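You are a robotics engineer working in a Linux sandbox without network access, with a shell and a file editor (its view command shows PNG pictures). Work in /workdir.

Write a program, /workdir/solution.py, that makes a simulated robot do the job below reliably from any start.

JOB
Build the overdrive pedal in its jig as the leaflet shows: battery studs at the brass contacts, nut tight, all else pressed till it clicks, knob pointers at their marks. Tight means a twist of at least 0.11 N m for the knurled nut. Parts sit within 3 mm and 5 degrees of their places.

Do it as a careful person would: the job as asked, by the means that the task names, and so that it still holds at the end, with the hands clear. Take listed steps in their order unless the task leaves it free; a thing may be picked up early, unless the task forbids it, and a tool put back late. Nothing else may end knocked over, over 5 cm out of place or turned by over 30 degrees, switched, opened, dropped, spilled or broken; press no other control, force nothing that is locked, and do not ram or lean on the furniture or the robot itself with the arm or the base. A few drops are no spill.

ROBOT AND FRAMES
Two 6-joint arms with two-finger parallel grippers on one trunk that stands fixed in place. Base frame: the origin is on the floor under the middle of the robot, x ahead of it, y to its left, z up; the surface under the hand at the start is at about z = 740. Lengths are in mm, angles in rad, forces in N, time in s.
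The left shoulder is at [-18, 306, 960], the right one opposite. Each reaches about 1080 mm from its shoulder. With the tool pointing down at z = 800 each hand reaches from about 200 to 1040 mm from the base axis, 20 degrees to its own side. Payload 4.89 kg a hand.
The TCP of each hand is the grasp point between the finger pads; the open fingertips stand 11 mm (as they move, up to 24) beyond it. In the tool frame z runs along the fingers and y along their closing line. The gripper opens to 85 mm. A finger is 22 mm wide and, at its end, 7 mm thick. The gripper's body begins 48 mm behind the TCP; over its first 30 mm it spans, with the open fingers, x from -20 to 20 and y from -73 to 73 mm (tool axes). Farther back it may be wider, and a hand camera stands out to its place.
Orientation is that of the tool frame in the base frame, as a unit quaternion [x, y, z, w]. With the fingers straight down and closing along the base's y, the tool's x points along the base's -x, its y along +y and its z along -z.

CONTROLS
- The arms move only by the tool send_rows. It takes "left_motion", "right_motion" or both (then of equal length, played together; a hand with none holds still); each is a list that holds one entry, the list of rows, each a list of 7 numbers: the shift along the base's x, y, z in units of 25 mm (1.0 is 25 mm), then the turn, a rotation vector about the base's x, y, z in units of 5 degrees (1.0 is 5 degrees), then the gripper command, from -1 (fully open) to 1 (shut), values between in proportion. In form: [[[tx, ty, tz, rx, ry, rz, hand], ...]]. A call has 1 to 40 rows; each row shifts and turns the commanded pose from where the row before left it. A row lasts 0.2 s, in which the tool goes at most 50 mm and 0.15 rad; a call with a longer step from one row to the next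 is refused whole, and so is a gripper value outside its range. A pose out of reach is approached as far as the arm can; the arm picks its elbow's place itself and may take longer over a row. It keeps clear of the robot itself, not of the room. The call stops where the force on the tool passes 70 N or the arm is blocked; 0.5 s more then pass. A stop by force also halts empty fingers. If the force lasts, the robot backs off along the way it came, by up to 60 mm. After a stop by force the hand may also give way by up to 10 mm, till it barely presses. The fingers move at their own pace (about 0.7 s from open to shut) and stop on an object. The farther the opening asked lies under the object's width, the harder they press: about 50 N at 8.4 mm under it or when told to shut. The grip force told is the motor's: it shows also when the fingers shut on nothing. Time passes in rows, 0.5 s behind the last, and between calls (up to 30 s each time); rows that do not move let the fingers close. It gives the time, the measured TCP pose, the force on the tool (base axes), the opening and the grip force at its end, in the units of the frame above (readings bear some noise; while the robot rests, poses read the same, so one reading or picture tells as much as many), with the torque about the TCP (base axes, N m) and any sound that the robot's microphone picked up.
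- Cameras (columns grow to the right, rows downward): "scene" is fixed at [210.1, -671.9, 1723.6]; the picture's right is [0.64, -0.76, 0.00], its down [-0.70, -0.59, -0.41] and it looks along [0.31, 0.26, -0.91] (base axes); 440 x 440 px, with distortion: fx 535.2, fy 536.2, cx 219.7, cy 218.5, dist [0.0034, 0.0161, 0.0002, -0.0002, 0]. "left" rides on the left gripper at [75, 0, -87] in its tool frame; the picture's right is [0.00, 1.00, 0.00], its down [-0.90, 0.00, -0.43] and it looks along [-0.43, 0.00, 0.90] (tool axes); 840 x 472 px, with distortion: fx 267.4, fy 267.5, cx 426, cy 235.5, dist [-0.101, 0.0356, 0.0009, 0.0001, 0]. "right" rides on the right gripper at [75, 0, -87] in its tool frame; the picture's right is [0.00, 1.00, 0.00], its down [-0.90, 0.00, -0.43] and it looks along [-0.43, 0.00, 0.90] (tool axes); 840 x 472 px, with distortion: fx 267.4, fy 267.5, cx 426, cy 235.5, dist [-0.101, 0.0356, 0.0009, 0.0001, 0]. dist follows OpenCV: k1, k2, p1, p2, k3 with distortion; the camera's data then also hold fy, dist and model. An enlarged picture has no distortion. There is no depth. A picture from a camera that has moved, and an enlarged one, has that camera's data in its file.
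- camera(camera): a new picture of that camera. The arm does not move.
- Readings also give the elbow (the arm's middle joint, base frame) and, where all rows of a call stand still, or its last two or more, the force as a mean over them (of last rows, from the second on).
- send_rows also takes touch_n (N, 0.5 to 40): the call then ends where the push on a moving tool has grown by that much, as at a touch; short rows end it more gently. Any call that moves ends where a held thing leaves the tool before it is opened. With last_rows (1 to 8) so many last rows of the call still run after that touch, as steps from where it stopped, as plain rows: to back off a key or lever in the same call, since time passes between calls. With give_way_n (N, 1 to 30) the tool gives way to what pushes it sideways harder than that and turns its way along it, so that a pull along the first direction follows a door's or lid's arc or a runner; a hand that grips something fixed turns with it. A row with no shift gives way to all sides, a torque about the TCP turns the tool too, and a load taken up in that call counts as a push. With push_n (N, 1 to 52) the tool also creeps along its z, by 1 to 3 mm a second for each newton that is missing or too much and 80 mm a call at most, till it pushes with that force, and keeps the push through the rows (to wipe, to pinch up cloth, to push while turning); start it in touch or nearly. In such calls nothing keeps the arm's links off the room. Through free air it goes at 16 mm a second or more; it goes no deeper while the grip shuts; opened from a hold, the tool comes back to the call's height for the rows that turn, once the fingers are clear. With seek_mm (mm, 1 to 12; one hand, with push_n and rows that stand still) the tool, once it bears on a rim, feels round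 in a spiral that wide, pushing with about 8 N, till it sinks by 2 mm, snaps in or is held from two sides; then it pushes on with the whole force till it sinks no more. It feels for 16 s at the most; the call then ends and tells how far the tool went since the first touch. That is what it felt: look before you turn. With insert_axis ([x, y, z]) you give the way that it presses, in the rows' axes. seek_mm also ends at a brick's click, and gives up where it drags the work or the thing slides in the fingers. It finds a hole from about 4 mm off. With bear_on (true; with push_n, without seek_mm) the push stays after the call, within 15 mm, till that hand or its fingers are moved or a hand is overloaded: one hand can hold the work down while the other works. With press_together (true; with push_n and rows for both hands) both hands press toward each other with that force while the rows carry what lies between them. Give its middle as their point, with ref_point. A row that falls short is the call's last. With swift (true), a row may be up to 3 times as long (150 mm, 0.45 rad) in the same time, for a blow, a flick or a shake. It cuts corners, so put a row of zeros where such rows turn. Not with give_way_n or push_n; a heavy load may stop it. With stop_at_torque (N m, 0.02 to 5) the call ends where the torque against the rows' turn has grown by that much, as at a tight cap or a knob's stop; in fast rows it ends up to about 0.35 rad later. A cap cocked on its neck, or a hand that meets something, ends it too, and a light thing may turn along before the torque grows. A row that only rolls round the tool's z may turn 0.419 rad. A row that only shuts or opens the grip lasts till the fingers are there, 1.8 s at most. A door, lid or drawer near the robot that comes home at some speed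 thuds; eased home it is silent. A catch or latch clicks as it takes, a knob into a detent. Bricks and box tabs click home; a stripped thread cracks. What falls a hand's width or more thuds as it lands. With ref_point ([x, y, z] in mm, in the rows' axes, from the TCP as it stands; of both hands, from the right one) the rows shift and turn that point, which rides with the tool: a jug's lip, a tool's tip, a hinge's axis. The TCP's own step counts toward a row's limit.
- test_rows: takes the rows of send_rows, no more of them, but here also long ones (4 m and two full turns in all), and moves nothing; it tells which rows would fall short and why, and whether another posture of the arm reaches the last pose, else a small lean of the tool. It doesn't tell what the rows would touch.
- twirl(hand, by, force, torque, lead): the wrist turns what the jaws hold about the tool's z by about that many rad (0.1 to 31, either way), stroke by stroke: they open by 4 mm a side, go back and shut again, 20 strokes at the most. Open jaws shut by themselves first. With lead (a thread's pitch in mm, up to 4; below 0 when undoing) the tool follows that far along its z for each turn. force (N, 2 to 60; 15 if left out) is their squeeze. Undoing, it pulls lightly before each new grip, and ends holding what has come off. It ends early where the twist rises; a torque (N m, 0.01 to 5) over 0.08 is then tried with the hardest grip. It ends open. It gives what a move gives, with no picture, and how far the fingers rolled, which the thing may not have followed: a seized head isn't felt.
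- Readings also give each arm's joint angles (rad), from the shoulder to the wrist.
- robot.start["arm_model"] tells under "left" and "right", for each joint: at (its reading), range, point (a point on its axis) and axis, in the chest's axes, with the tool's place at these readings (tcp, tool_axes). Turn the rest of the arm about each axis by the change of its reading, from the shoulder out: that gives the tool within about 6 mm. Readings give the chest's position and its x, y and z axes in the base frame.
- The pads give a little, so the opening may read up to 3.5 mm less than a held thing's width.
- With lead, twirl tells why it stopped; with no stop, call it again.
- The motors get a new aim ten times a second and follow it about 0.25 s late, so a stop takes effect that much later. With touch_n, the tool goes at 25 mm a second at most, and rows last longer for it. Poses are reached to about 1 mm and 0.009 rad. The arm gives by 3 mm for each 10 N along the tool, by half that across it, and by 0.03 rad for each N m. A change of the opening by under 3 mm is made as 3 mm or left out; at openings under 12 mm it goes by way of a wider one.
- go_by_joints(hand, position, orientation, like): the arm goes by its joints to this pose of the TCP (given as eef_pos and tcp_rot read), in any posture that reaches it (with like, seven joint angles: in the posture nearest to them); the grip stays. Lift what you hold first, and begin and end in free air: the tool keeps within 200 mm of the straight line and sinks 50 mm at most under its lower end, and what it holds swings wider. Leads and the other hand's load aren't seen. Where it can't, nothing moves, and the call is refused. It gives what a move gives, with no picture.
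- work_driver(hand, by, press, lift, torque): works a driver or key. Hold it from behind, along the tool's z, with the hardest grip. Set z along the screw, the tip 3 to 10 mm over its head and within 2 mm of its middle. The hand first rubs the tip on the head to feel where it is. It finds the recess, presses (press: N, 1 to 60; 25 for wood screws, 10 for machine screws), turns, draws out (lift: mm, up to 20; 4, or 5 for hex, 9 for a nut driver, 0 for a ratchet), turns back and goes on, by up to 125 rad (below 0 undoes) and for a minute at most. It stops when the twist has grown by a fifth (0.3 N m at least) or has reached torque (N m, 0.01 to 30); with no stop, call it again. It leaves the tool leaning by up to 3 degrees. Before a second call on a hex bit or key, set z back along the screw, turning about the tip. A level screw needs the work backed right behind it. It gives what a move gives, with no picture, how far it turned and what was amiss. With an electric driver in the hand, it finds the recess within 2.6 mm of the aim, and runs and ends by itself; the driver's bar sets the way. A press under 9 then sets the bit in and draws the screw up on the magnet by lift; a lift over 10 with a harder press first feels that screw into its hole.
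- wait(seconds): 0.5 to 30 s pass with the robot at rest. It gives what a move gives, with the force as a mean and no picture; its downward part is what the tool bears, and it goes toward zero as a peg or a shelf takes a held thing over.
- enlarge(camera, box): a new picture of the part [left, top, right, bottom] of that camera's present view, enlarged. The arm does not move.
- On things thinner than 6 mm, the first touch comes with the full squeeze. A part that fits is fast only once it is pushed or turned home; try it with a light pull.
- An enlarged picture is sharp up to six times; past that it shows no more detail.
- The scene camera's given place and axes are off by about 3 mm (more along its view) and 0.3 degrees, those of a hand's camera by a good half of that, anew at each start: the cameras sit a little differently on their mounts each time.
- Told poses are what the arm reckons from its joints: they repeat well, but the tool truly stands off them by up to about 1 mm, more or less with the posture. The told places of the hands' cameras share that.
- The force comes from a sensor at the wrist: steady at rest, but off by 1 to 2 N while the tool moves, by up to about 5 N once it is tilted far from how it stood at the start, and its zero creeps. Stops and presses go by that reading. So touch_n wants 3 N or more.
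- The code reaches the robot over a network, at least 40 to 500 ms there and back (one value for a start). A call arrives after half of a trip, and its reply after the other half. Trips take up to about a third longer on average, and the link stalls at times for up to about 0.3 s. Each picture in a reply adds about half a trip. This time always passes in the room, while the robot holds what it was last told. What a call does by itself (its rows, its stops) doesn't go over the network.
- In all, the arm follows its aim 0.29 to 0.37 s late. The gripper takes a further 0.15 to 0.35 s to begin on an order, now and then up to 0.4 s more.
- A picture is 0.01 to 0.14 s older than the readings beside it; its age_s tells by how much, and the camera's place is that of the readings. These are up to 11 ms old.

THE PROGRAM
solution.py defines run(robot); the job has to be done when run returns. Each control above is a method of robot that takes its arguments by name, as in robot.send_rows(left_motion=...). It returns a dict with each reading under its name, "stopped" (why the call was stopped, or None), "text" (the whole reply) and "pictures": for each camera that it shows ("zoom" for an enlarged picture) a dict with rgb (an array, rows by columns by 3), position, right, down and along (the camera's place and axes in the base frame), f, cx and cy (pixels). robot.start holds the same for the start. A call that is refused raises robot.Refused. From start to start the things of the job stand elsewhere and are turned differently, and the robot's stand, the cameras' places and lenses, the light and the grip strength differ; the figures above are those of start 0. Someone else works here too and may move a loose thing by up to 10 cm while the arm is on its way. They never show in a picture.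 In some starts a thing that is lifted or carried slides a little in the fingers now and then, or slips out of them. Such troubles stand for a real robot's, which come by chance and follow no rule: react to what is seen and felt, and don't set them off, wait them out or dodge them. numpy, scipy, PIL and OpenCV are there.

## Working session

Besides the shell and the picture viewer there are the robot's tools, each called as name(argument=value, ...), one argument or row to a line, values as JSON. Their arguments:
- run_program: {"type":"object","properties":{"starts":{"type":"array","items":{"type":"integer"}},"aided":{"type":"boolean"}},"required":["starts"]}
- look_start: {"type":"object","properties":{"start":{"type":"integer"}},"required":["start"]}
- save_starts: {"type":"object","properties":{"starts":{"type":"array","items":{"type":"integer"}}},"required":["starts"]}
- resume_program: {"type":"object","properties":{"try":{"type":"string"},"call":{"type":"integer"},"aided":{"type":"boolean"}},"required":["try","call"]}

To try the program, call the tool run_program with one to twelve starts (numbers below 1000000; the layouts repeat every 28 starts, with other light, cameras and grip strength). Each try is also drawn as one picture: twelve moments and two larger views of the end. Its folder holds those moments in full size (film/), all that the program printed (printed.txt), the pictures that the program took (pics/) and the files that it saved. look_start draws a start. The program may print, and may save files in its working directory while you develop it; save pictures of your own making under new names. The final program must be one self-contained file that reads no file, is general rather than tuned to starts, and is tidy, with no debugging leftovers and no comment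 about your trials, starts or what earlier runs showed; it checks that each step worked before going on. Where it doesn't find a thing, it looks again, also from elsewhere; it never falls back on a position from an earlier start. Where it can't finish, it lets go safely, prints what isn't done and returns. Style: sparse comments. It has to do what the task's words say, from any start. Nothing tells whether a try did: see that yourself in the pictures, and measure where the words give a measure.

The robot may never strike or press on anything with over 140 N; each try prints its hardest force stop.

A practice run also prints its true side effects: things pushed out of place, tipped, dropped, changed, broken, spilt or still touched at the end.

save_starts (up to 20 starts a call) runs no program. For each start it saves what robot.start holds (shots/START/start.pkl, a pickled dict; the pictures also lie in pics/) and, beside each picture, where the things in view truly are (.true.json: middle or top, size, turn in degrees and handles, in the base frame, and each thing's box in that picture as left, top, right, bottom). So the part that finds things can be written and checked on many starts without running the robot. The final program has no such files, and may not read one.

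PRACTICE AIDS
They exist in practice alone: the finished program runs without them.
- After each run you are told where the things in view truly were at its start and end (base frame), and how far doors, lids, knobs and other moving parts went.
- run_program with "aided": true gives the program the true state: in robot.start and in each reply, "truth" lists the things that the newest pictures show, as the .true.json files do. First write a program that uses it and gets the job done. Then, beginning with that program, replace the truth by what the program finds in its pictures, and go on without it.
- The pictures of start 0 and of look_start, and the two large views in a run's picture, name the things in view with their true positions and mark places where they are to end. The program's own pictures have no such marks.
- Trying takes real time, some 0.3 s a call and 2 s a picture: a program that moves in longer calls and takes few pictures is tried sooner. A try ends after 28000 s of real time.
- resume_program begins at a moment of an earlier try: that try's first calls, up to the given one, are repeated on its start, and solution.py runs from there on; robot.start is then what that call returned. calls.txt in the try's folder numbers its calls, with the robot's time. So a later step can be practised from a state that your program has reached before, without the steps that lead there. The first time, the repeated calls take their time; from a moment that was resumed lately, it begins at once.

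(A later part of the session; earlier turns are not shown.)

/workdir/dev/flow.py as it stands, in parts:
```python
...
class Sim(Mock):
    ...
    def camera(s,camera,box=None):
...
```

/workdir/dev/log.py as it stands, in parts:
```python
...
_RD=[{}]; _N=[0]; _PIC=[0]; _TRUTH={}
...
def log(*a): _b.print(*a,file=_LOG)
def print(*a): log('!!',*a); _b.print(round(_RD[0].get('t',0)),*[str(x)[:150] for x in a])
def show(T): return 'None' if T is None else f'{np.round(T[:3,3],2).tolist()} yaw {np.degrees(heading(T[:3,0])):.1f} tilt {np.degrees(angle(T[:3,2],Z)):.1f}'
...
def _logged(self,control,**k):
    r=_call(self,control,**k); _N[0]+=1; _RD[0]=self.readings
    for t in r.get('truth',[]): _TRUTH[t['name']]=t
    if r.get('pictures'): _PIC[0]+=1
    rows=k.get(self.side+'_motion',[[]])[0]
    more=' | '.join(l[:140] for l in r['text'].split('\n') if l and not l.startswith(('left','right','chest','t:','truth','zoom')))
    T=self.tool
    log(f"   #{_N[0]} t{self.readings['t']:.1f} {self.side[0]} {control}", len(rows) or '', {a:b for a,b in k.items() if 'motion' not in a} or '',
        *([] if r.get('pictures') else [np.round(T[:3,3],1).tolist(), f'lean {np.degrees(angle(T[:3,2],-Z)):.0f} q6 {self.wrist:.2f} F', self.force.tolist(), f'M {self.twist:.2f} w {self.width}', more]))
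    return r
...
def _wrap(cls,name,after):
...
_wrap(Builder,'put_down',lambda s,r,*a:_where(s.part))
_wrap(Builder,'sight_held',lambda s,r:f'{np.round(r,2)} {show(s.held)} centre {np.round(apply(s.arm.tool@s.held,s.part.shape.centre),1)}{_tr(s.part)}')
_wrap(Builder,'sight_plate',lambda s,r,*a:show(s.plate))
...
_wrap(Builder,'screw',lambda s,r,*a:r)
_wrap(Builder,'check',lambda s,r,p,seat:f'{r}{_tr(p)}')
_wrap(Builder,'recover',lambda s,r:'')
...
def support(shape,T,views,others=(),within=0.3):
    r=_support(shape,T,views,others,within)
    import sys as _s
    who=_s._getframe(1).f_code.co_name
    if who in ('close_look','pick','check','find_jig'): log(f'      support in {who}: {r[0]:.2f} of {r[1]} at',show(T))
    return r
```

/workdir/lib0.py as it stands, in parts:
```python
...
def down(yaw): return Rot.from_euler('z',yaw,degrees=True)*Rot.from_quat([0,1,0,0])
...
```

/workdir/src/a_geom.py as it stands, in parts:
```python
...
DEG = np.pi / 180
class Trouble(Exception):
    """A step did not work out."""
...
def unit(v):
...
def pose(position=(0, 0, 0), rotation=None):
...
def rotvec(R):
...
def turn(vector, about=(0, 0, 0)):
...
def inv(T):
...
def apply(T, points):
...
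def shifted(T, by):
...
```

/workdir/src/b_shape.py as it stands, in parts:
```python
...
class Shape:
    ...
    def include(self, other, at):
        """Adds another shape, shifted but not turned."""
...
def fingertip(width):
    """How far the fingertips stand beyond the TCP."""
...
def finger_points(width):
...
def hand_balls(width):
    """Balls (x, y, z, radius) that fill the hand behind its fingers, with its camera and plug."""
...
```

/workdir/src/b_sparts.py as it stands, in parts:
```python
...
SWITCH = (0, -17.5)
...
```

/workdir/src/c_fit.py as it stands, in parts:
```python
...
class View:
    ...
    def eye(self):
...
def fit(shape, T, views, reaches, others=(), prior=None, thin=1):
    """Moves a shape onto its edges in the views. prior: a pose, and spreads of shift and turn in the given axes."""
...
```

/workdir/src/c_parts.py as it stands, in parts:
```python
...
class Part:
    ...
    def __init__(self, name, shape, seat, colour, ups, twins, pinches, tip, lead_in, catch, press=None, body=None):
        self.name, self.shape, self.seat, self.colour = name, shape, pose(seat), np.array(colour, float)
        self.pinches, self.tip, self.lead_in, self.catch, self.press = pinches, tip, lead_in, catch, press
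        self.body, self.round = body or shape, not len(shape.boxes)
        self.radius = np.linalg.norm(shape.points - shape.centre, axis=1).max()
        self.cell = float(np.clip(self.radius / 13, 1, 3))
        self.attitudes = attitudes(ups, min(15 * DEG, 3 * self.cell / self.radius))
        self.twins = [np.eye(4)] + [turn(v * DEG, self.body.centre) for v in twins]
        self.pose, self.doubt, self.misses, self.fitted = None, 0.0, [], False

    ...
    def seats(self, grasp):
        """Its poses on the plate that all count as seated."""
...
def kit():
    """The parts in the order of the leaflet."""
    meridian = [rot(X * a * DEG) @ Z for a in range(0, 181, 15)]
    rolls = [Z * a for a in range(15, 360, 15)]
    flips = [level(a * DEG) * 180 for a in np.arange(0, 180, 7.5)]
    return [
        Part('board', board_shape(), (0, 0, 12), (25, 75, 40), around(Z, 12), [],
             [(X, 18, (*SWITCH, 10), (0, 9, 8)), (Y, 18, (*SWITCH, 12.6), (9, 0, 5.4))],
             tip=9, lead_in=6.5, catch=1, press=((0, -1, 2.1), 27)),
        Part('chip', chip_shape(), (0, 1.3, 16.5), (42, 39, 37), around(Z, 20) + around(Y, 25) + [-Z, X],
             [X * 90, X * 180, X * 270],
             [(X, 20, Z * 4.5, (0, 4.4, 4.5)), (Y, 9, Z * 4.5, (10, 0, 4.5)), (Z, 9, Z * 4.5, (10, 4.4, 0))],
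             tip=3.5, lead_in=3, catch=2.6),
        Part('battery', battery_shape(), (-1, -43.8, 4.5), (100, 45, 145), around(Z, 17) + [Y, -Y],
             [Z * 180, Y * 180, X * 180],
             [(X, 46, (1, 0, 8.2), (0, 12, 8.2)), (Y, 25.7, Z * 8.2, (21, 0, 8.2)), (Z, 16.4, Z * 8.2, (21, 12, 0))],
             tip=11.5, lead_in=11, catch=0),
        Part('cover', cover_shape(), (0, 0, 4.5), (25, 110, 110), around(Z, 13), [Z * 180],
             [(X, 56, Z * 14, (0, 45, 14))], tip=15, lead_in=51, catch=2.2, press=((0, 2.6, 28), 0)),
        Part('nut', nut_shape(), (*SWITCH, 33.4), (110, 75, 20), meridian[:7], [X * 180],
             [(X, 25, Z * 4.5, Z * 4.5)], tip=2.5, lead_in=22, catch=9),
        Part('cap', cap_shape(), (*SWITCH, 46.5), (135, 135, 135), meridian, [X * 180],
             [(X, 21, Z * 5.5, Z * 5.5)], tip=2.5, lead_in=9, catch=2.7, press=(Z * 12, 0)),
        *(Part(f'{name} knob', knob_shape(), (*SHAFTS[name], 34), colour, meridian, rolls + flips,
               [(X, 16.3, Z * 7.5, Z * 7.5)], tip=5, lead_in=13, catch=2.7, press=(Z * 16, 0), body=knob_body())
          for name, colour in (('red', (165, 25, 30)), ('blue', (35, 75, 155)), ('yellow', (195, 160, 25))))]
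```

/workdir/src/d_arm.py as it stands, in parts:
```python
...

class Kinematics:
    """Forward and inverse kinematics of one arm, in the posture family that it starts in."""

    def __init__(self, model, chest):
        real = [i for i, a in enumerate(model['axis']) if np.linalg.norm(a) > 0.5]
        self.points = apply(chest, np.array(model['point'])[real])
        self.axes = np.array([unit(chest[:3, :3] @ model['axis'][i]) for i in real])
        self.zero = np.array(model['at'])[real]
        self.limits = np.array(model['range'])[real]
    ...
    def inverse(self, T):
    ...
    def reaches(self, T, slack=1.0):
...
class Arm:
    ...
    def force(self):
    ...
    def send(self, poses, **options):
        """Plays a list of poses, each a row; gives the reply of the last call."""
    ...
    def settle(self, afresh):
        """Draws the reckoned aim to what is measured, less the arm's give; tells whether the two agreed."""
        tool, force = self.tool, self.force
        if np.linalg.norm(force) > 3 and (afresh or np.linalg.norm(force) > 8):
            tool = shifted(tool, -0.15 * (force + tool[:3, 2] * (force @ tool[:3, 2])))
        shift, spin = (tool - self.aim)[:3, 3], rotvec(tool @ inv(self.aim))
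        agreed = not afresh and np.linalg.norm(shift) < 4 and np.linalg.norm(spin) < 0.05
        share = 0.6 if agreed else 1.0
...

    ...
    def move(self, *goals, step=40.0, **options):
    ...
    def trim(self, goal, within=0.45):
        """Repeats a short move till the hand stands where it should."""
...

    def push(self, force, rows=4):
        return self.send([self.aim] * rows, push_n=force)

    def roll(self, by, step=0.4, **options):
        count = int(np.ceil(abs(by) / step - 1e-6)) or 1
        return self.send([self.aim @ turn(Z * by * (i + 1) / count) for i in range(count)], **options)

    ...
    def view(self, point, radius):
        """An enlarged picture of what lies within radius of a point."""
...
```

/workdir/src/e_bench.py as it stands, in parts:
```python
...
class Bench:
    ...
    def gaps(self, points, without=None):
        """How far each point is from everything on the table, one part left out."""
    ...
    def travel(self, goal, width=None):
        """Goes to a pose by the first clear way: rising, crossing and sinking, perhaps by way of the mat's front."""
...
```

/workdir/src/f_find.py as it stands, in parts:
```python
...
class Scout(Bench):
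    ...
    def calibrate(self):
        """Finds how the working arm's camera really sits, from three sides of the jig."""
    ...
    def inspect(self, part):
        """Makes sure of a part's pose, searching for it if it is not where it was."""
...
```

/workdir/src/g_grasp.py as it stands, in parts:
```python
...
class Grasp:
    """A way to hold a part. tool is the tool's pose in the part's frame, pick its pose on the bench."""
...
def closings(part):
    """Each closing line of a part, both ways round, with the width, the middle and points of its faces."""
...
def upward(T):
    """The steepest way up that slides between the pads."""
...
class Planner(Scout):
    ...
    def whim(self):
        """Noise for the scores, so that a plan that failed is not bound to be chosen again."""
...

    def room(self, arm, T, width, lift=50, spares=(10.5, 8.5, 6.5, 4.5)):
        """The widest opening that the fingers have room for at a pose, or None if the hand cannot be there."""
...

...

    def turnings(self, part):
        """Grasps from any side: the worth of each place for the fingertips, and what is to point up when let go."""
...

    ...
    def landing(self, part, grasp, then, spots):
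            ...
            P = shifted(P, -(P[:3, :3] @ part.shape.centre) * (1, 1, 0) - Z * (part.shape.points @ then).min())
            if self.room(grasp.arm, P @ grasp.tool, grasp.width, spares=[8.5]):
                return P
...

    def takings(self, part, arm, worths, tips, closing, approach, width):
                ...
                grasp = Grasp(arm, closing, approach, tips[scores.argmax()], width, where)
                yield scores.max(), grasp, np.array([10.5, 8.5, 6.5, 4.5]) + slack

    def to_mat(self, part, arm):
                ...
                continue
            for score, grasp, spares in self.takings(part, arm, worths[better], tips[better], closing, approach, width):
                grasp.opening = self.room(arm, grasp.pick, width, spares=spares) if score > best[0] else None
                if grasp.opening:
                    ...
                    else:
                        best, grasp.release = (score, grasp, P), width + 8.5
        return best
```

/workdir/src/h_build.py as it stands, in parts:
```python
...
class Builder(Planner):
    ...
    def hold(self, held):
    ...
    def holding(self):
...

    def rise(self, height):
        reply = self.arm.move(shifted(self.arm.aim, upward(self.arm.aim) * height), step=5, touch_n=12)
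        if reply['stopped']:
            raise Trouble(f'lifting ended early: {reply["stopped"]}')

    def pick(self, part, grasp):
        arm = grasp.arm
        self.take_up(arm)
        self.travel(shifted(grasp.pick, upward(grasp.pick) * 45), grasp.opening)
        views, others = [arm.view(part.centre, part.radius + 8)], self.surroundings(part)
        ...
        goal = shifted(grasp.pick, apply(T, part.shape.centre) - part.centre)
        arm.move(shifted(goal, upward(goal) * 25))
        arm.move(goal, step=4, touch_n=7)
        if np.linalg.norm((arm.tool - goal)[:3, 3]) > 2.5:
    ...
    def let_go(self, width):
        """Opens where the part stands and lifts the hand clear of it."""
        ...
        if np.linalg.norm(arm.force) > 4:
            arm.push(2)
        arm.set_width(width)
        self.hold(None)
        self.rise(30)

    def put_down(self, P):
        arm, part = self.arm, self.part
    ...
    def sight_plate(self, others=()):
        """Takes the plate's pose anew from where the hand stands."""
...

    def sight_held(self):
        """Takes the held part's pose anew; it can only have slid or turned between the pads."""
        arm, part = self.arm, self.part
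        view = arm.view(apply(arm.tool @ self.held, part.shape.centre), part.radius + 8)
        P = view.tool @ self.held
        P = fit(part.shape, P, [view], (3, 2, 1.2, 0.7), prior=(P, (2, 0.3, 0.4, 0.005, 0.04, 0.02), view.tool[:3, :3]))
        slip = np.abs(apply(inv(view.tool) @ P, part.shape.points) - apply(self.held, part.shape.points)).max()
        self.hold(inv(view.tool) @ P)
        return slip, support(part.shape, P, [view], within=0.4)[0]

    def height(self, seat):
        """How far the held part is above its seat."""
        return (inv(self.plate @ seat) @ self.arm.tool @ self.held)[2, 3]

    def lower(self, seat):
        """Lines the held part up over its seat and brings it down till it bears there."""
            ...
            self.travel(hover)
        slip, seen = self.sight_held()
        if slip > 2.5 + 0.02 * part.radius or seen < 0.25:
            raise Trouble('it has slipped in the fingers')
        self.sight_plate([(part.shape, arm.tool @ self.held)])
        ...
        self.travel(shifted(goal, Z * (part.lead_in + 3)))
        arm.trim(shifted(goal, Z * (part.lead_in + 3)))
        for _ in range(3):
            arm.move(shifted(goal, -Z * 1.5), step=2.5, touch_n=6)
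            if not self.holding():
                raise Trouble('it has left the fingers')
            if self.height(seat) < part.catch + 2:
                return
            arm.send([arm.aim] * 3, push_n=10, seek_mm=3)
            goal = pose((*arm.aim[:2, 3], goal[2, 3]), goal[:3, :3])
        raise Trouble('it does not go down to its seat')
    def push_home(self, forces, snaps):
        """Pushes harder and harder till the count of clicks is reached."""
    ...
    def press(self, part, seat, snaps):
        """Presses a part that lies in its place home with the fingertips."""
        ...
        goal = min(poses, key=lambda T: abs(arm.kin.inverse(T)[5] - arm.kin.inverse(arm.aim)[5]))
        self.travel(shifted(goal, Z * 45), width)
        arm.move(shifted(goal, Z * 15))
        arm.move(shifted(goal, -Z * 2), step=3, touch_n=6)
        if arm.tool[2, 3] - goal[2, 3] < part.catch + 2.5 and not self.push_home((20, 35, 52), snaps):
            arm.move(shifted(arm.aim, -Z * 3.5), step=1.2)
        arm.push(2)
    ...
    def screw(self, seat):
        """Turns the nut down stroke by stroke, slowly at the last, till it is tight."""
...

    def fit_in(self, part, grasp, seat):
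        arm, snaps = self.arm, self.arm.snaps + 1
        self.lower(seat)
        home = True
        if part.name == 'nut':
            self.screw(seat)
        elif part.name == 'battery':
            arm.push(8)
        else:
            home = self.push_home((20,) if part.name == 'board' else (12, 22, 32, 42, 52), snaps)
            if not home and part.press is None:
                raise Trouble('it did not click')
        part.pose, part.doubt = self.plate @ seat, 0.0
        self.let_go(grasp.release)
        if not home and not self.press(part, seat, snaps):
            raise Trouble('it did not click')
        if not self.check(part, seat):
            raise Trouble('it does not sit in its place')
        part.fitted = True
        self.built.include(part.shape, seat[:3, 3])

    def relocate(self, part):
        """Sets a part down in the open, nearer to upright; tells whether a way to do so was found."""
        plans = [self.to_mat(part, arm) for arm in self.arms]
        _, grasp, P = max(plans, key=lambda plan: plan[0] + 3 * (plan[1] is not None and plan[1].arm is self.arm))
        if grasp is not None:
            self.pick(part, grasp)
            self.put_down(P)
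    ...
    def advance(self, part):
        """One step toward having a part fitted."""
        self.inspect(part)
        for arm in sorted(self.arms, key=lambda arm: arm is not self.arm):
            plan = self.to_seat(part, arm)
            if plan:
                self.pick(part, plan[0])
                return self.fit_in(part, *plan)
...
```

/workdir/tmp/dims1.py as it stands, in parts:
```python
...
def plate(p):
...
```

View /workdir/tmp/m.png

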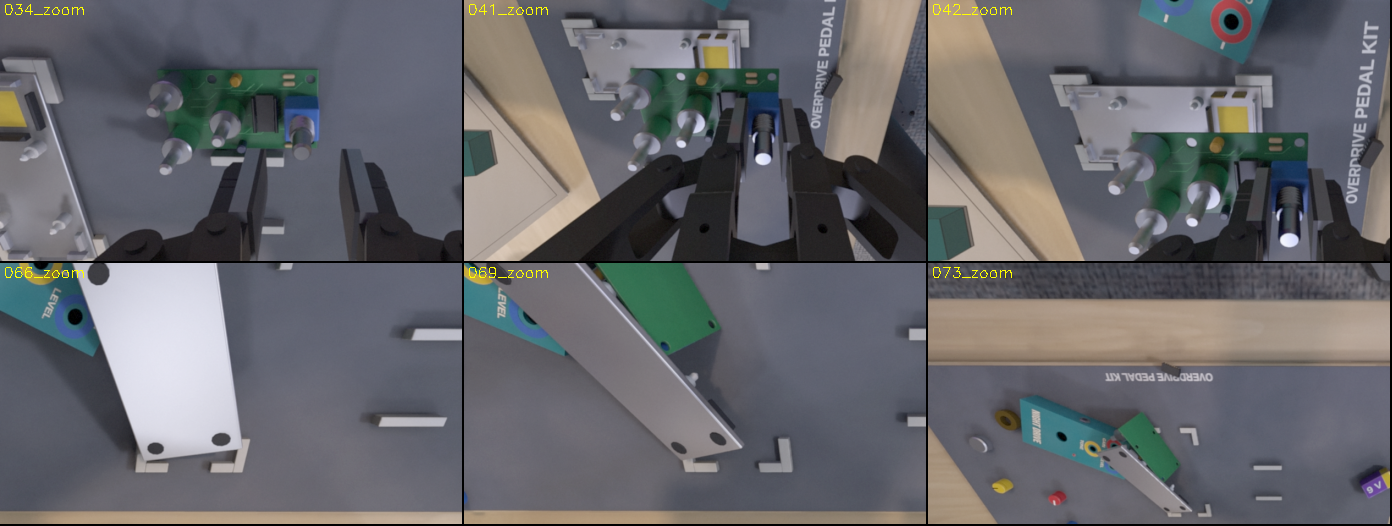

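```bash
cd /workdir
python3 - <<'E'
import re
def sub(f,a,b,n=1):
    s=open(f).read(); assert s.count(a)>=1,(f,a); open(f,'w').write(s.replace(a,b) if n==0 else s.replace(a,b,n))
sub('src/c_parts.py',"""             [(X, 18, (*SWITCH, 10), (0, 9, 8)), (Y, 18, (*SWITCH, 12.6), (9, 0, 5.4))],
             tip=9,""","""             [(X, 18, (*SWITCH, 10), (0, 9, 8))], tip=9,""")
g='src/g_grasp.py'
s=open(g).read()
a=s.index('    def room('); b=s.index('    def turnings(')
s=s[:a]+'''    def room(self, arm, T, width, lift=50, slack=0.0):
        """The most room that the fingers can have on both sides at a pose, and the opening for it (None: no room)."""
        best = 0.0, None
        if arm.kin.reaches(T) and arm.kin.reaches(shifted(T, upward(T) * lift)):
            hand = hand_balls(width)
            balls = np.vstack([np.column_stack([apply(T, hand[:, :3]), hand[:, 3]]), arm.kin.balls(T)])
            for spare in (4.5, 6.5, 8.5, 10.5) if (self.gaps(balls[:, :3]) - balls[:, 3]).min() > 7 else ():
                opening = width + spare + slack
                points = apply(T, finger_points(opening) + Z * (fingertip(width) - fingertip(opening)))
                gap, beside = self.gaps(np.vstack([points, points + Z * 2.5])).reshape(2, -1).min(1)
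                if gap > 0.5 and min(spare / 2, beside) > max(best[0], 1.2):
                    best = min(spare / 2, beside), opening
        return best

    def to_seat(self, part, arm):
        """The best grasp from above that also has room at the seat, with the part's pose on the plate."""
        best = -np.inf, None
        for closing, width, middle, face in closings(part):
            if closing[2] or abs(part.pose[2, :3] @ closing) > 0.3 or part.pose[2, 2] < 0.7:
                continue
            side = np.cross(Z, closing)
            half = (face @ side).max()
            offsets = np.linspace(-1, 1, 7) * max(0.6 * half, 11 - half) if half else [0]
            for along, higher in itertools.product(offsets, (0, 1.5)):
                grasp = Grasp(arm, closing, -Z, middle * (1, 1, 0) + side * along + Z * (part.tip + higher), width, part.pose)
                picking, grasp.opening = self.room(arm, grasp.pick, width)
                for seat in part.seats(grasp) if picking else ():
                    place = self.plate @ seat @ grasp.tool
                    placing, release = self.room(arm, place, width, part.lead_in + 30)
                    if placing:
                        rolls = np.diff([arm.kin.inverse(T)[5] for T in (arm.aim, grasp.pick, place)])
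                        score = min(picking, 4) + min(placing, 4) + self.whim()
                        score -= 0.1 * abs(along) + 0.6 * higher + 0.15 * np.abs(rolls).sum()
                        if score > best[0]:
                            best, grasp.release = (score, (grasp, seat)), max(release - 2, width + 4.5)
        return best[1]

'''+s[b:]
open(g,'w').write(s)
sub(g,"if self.room(grasp.arm, P @ grasp.tool, grasp.width, spares=[8.5]):","if (self.room(grasp.arm, P @ grasp.tool, grasp.width, slack=2)[0]) > 2:".replace('(self','self').replace('[0])','[0]'))
sub(g,"yield scores.max(), grasp, np.array([10.5, 8.5, 6.5, 4.5]) + slack","yield scores.max(), grasp, slack")
sub(g,"for score, grasp, spares in","for score, grasp, slack in")
sub(g,"grasp.opening = self.room(arm, grasp.pick, width, spares=spares) if score > best[0] else None","grasp.opening = self.room(arm, grasp.pick, width, slack=slack)[1] if score > best[0] else None")
sub(g,"best, grasp.release = (score, grasp, P), width + 8.5","best = score, grasp, P")
sub('src/d_arm.py','''    def push(self, force, rows=4):
        return self.send([self.aim] * rows, push_n=force)
''','''    def push(self, force, rows=4):
        """Pushes down. Bending under the load, the arm would drag its hand outward; that is made up for."""
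        outward = unit((self.tool[:3, 3] - self.kin.base) * (1, 1, 0))
        sideways = self.force * (1, 1, 0) - 0.25 * outward * (force - self.force[2])
        return self.send([shifted(self.aim, GIVE * sideways * min(k / 2, 1)) for k in range(1, rows + 1)], push_n=force)
''')
sub('src/d_arm.py',"tool = shifted(tool, -0.15 * (force","tool = shifted(tool, -GIVE * (force")
sub('src/d_arm.py',"class Kinematics:","GIVE = 0.15  # mm for each newton across the tool, twice that along it\n\n\nclass Kinematics:")

h='src/h_build.py'
s=open(h).read()
def swap(name,nxt,new):
    global s
    a=s.index('    def %s('%name); b=s.index('    def %s('%nxt); s=s[:a]+new+'\n'+s[b:]
swap('rise','pick','''    def rise(self, height):
        arm = self.arm
        goal = shifted(arm.aim, upward(arm.aim) * height)
        stopped = arm.move(goal, step=5, touch_n=12)['stopped']
        if stopped and self.held is None and np.linalg.norm(arm.force) < 5:
            stopped = arm.move(goal, step=5, touch_n=12)['stopped']
        if stopped:
            raise Trouble(f'lifting ended early: {stopped}')
''')
s=s.replace("        arm.move(shifted(goal, upward(goal) * 25))\n        arm.move(goal, step=4, touch_n=7)","        arm.move(shifted(goal, upward(goal) * 35), goal, step=5, touch_n=7)")
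s=s.replace("        self.hold(None)\n        self.rise(30)\n\n    def put_down","        self.hold(None)\n        self.rise(45)\n\n    def put_down")
swap('sight_held','height','''    def sight_held(self):
        """Takes the held part's pose anew; tells whether it is still as it was grasped."""
        arm, shape = self.arm, self.part.shape
        views = [arm.view(apply(arm.tool @ self.held, shape.centre), self.part.radius + 10)]
        tool = views[0].tool
        P, axes = tool @ self.held, tool[:3, :3]
        kept = fit(shape, P, views, (2, 1.2, 0.7), prior=(P, (1, 0.3, 0.03, 0.001, 0.001, 0.02), axes))
        starts = [tool @ turn(Y * a, Z * 15) @ shifted(self.held, X * x) for a in (-0.15, 0, 0.15) for x in (-4, 0, 4)]
        slid = max((fit(shape, T, views, (4, 2.5, 1.5, 0.8), prior=(T, (4, 0.3, 3, 0.002, 0.2, 0.02), axes)) for T in starts),
                   key=lambda T: support(shape, T, views, within=0.4)[0])
        scores = [support(shape, T, views, within=0.4)[0] for T in (kept, slid)]
        firm = scores[1] < 1.25 * scores[0] + 0.03
        self.hold(inv(tool) @ (kept if firm else slid))
        return firm and scores[0] > 0.2 and np.linalg.norm(apply(kept, shape.centre) - apply(P, shape.centre)) < 2.5
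''')
s=s.replace("""        slip, seen = self.sight_held()
        if slip > 2.5 + 0.02 * part.radius or seen < 0.25:
""","""        if not self.sight_held() and self.setbacks < 3:
""")
s=s.replace("""        arm.trim(shifted(goal, Z * (part.lead_in + 3)))
        for _ in range(3):
            arm.move(shifted(goal, -Z * 1.5), step=2.5, touch_n=6)
            if not self.holding():
                raise Trouble('it has left the fingers')
            if self.height(seat) < part.catch + 2:
                return
            arm.send([arm.aim] * 3, push_n=10, seek_mm=3)
""","""        arm.trim(shifted(goal, Z * (part.lead_in + 3)), 0.7)
        for _ in range(3):
            arm.move(shifted(goal, -Z * 1.5), step=2.5, touch_n=6)
            if not self.holding():
                raise Trouble('it has left the fingers')
            if self.height(seat) > part.catch + 2:
                arm.push(8)
            if self.height(seat) < part.catch + 2:
                return
            arm.send([arm.aim] * 3, push_n=10, seek_mm=2.5)
""")
s=s.replace("""        arm.move(shifted(goal, Z * 15))
        arm.move(shifted(goal, -Z * 2), step=3, touch_n=6)
        if arm.tool[2, 3] - goal[2, 3] < part.catch + 2.5 and not self.push_home((20, 35, 52), snaps):
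""","""        arm.trim(shifted(goal, Z * 45), 0.7)
        arm.move(shifted(goal, -Z * 2), step=4, touch_n=6)
        if abs(arm.tool[2, 3] - goal[2, 3] - part.catch) < 2.5 and not self.push_home((18, 30, 42, 52), snaps):
""")
s=s.replace("self.travel(shifted(goal, Z * 45), width)\n        arm.trim(shifted(goal, Z * 45), 0.7)","self.travel(shifted(goal, Z * 48), width)\n        arm.trim(shifted(goal, Z * 48), 0.7)")
s=s.replace("        arm.push(2)\n        self.rise(45)\n        return arm.snaps","        arm.push(2)\n        self.rise(48)\n        return arm.snaps")
swap('check','fit_in','''    def sits(self, part, seat, spare=0.0):
        """Looks whether a part sits in its place, or at most spare above it."""
        self.sight_plate([(part.shape, self.plate @ seat)])
        S, others = self.plate @ seat, [(self.built, self.plate)]
        views = [self.arm.view(apply(S, part.shape.centre), part.radius + 8)]
        T = fit(part.shape, S, views, (3, 2, 1.2, 0.7), others, (S, (0.2, 0.2, 3, 0.004, 0.004, 0.1), np.eye(3)))
        off = inv(S) @ T
        seen = support(part.shape, T, views, others, 0.4)[0]
        return seen > 0.3 and np.linalg.norm(off[:3, 3]) < 2.8 + spare and np.linalg.norm(rotvec(off)) < 5 * DEG
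''')
swap('fit_in','relocate','''    def fit_in(self, part, grasp, seat):
        arm, snaps = self.arm, self.arm.snaps + 1
        self.lower(seat)
        if part.name == 'nut':
            self.screw(seat)
        elif part.name == 'battery':
            arm.push(8)
        elif not self.push_home((10,) if part.name == 'board' else (12, 22, 32, 42, 52), snaps) and part.press is None:
            raise Trouble('it did not click')
        part.pose, part.doubt = self.plate @ seat, 0.0
        part.fast = part.name == 'nut' or arm.snaps >= snaps
        self.let_go(grasp.release)
        self.finish(part, seat)

    def finish(self, part, seat):
        """Sees to it that a part that has been let go on its seat is home."""
        if not part.fast and part.press is not None:
            if not self.sits(part, seat, part.catch):
                raise Trouble('it does not lie on its seat')
            part.fast = self.press(part, seat, self.arm.snaps + 1)
            if not part.fast:
                raise Trouble('it did not click')
        if not self.sits(part, seat):
            raise Trouble('it does not sit in its place')
        part.fitted = True
        self.built.include(part.shape, seat[:3, 3])
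''')
s=s.replace('''        """One step toward having a part fitted."""
        self.inspect(part)
''','''        """One step toward having a part fitted."""
        if part.fast:
            self.calibrate()
            return self.finish(part, part.seat)
        self.inspect(part)
''')
open(h,'w').write(s)
sub('src/c_parts.py',"self.pose, self.doubt, self.misses, self.fitted = None, 0.0, [], False","self.pose, self.doubt, self.misses = None, 0.0, []\n        self.fast = self.fitted = False")
l='dev/log.py'
sub(l,"def print(*a): log('!!',*a); _b.print(round(_RD[0].get('t',0)),*[str(x)[:150] for x in a])",
"""MAXT,MAXS,_T=2,800,[0]
class _Stop(BaseException): pass
def print(*a):
    log('!!',*a); _b.print(round(_RD[0].get('t',0)),*[str(x)[:110] for x in a]); _T[0]+=1
    if _T[0]>=MAXT or _RD[0].get('t',0)>MAXS: raise _Stop
_run=run
def run(robot):
    try: _run(robot)
    except _Stop: robot.camera(camera='right')""")
sub(l,"    T=self.tool\n","    T=self.tool\n    if self.readings['t']>MAXS: print('out of time')\n")
sub(l,"""_wrap(Builder,'check',lambda s,r,p,seat:""","""_wrap(Builder,'sits',lambda s,r,p,*a:""")
sub(l,"f'{np.round(r,2)} {show(s.held)}","f'{r} {show(s.held)}")
sub(l,"('close_look','pick','check','find_jig')","('close_look','pick','sits','find_jig','sight_held')")
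sub(l,"more=' | '.join(l[:140]","more=' | '.join(l.replace('the force on the tool changed by as much as was asked','TOUCH').split('; the commanded')[0][:140]")
E
python3 build.py dev/log.py && (./py dev/flow.py 0 4 8 11 12 > tmp/o1.txt 2>&1 & ./py dev/flow.py 1 9 16 22 26 > tmp/o2.txt 2>&1; wait; cat tmp/o1.txt tmp/o2.txt)
```

```text
48 board: it did not click
78 board: it did not click
78 layout 0 cpu 3
Traceback (most recent call last):
  File "/workdir/dev/flow.py", line 63, in <module>
    W=Sim(n); t0=time.time(); S.run(W); print('layout',n,'cpu %.0f'%(time.time()-t0))
                                        ~~~~~^^^^^^^^^^^^^^^^^^^^^^^^^^^^^^^^^^^^^^^^
  File "/workdir/solution.py", line 1781, in print
    if _T[0]>=MAXT or _RD[0].get('t',0)>MAXS: raise _Stop
                                              ^^^^^^^^^^^
solution._Stop
50 board: it did not click
80 board: it did not click
80 layout 1 cpu 3
Traceback (most recent call last):
  File "/workdir/dev/flow.py", line 63, in <module>
    W=Sim(n); t0=time.time(); S.run(W); print('layout',n,'cpu %.0f'%(time.time()-t0))
                                        ~~~~~^^^^^^^^^^^^^^^^^^^^^^^^^^^^^^^^^^^^^^^^
  File "/workdir/solution.py", line 1781, in print
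    if _T[0]>=MAXT or _RD[0].get('t',0)>MAXS: raise _Stop
                                              ^^^^^^^^^^^
solution._Stop
```

```bash
cd /workdir && wc -l src/*.py dev/*.py && cat build.py
```

```text
    92 src/a_geom.py
   160 src/b_shape.py
   101 src/b_sparts.py
   178 src/c_fit.py
    71 src/c_match.py
    75 src/c_parts.py
   138 src/c_plan.py
   210 src/d_arm.py
    90 src/e_bench.py
   183 src/f_find.py
   157 src/g_grasp.py
   313 src/h_build.py
     1 dev/_lay.py
     9 dev/_res.py
    19 dev/calib.py
    26 dev/collect.py
    38 dev/collect2.py
    25 dev/data.py
    24 dev/e1.py
    23 dev/e2.py
    40 dev/e3.py
    63 dev/flow.py
    61 dev/log.py
    20 dev/mkres.py
    20 dev/mock.py
    76 dev/phys.py
    49 dev/tools.py
     8 dev/truth.py
    21 dev/world.py
  2291 total
import glob,sys
s=''.join(open(f).read() for f in sorted(glob.glob('src/*.py')))
for f in sys.argv[1:]: s+='\n'+open(f).read()
open('solution.py','w').write(s)
```

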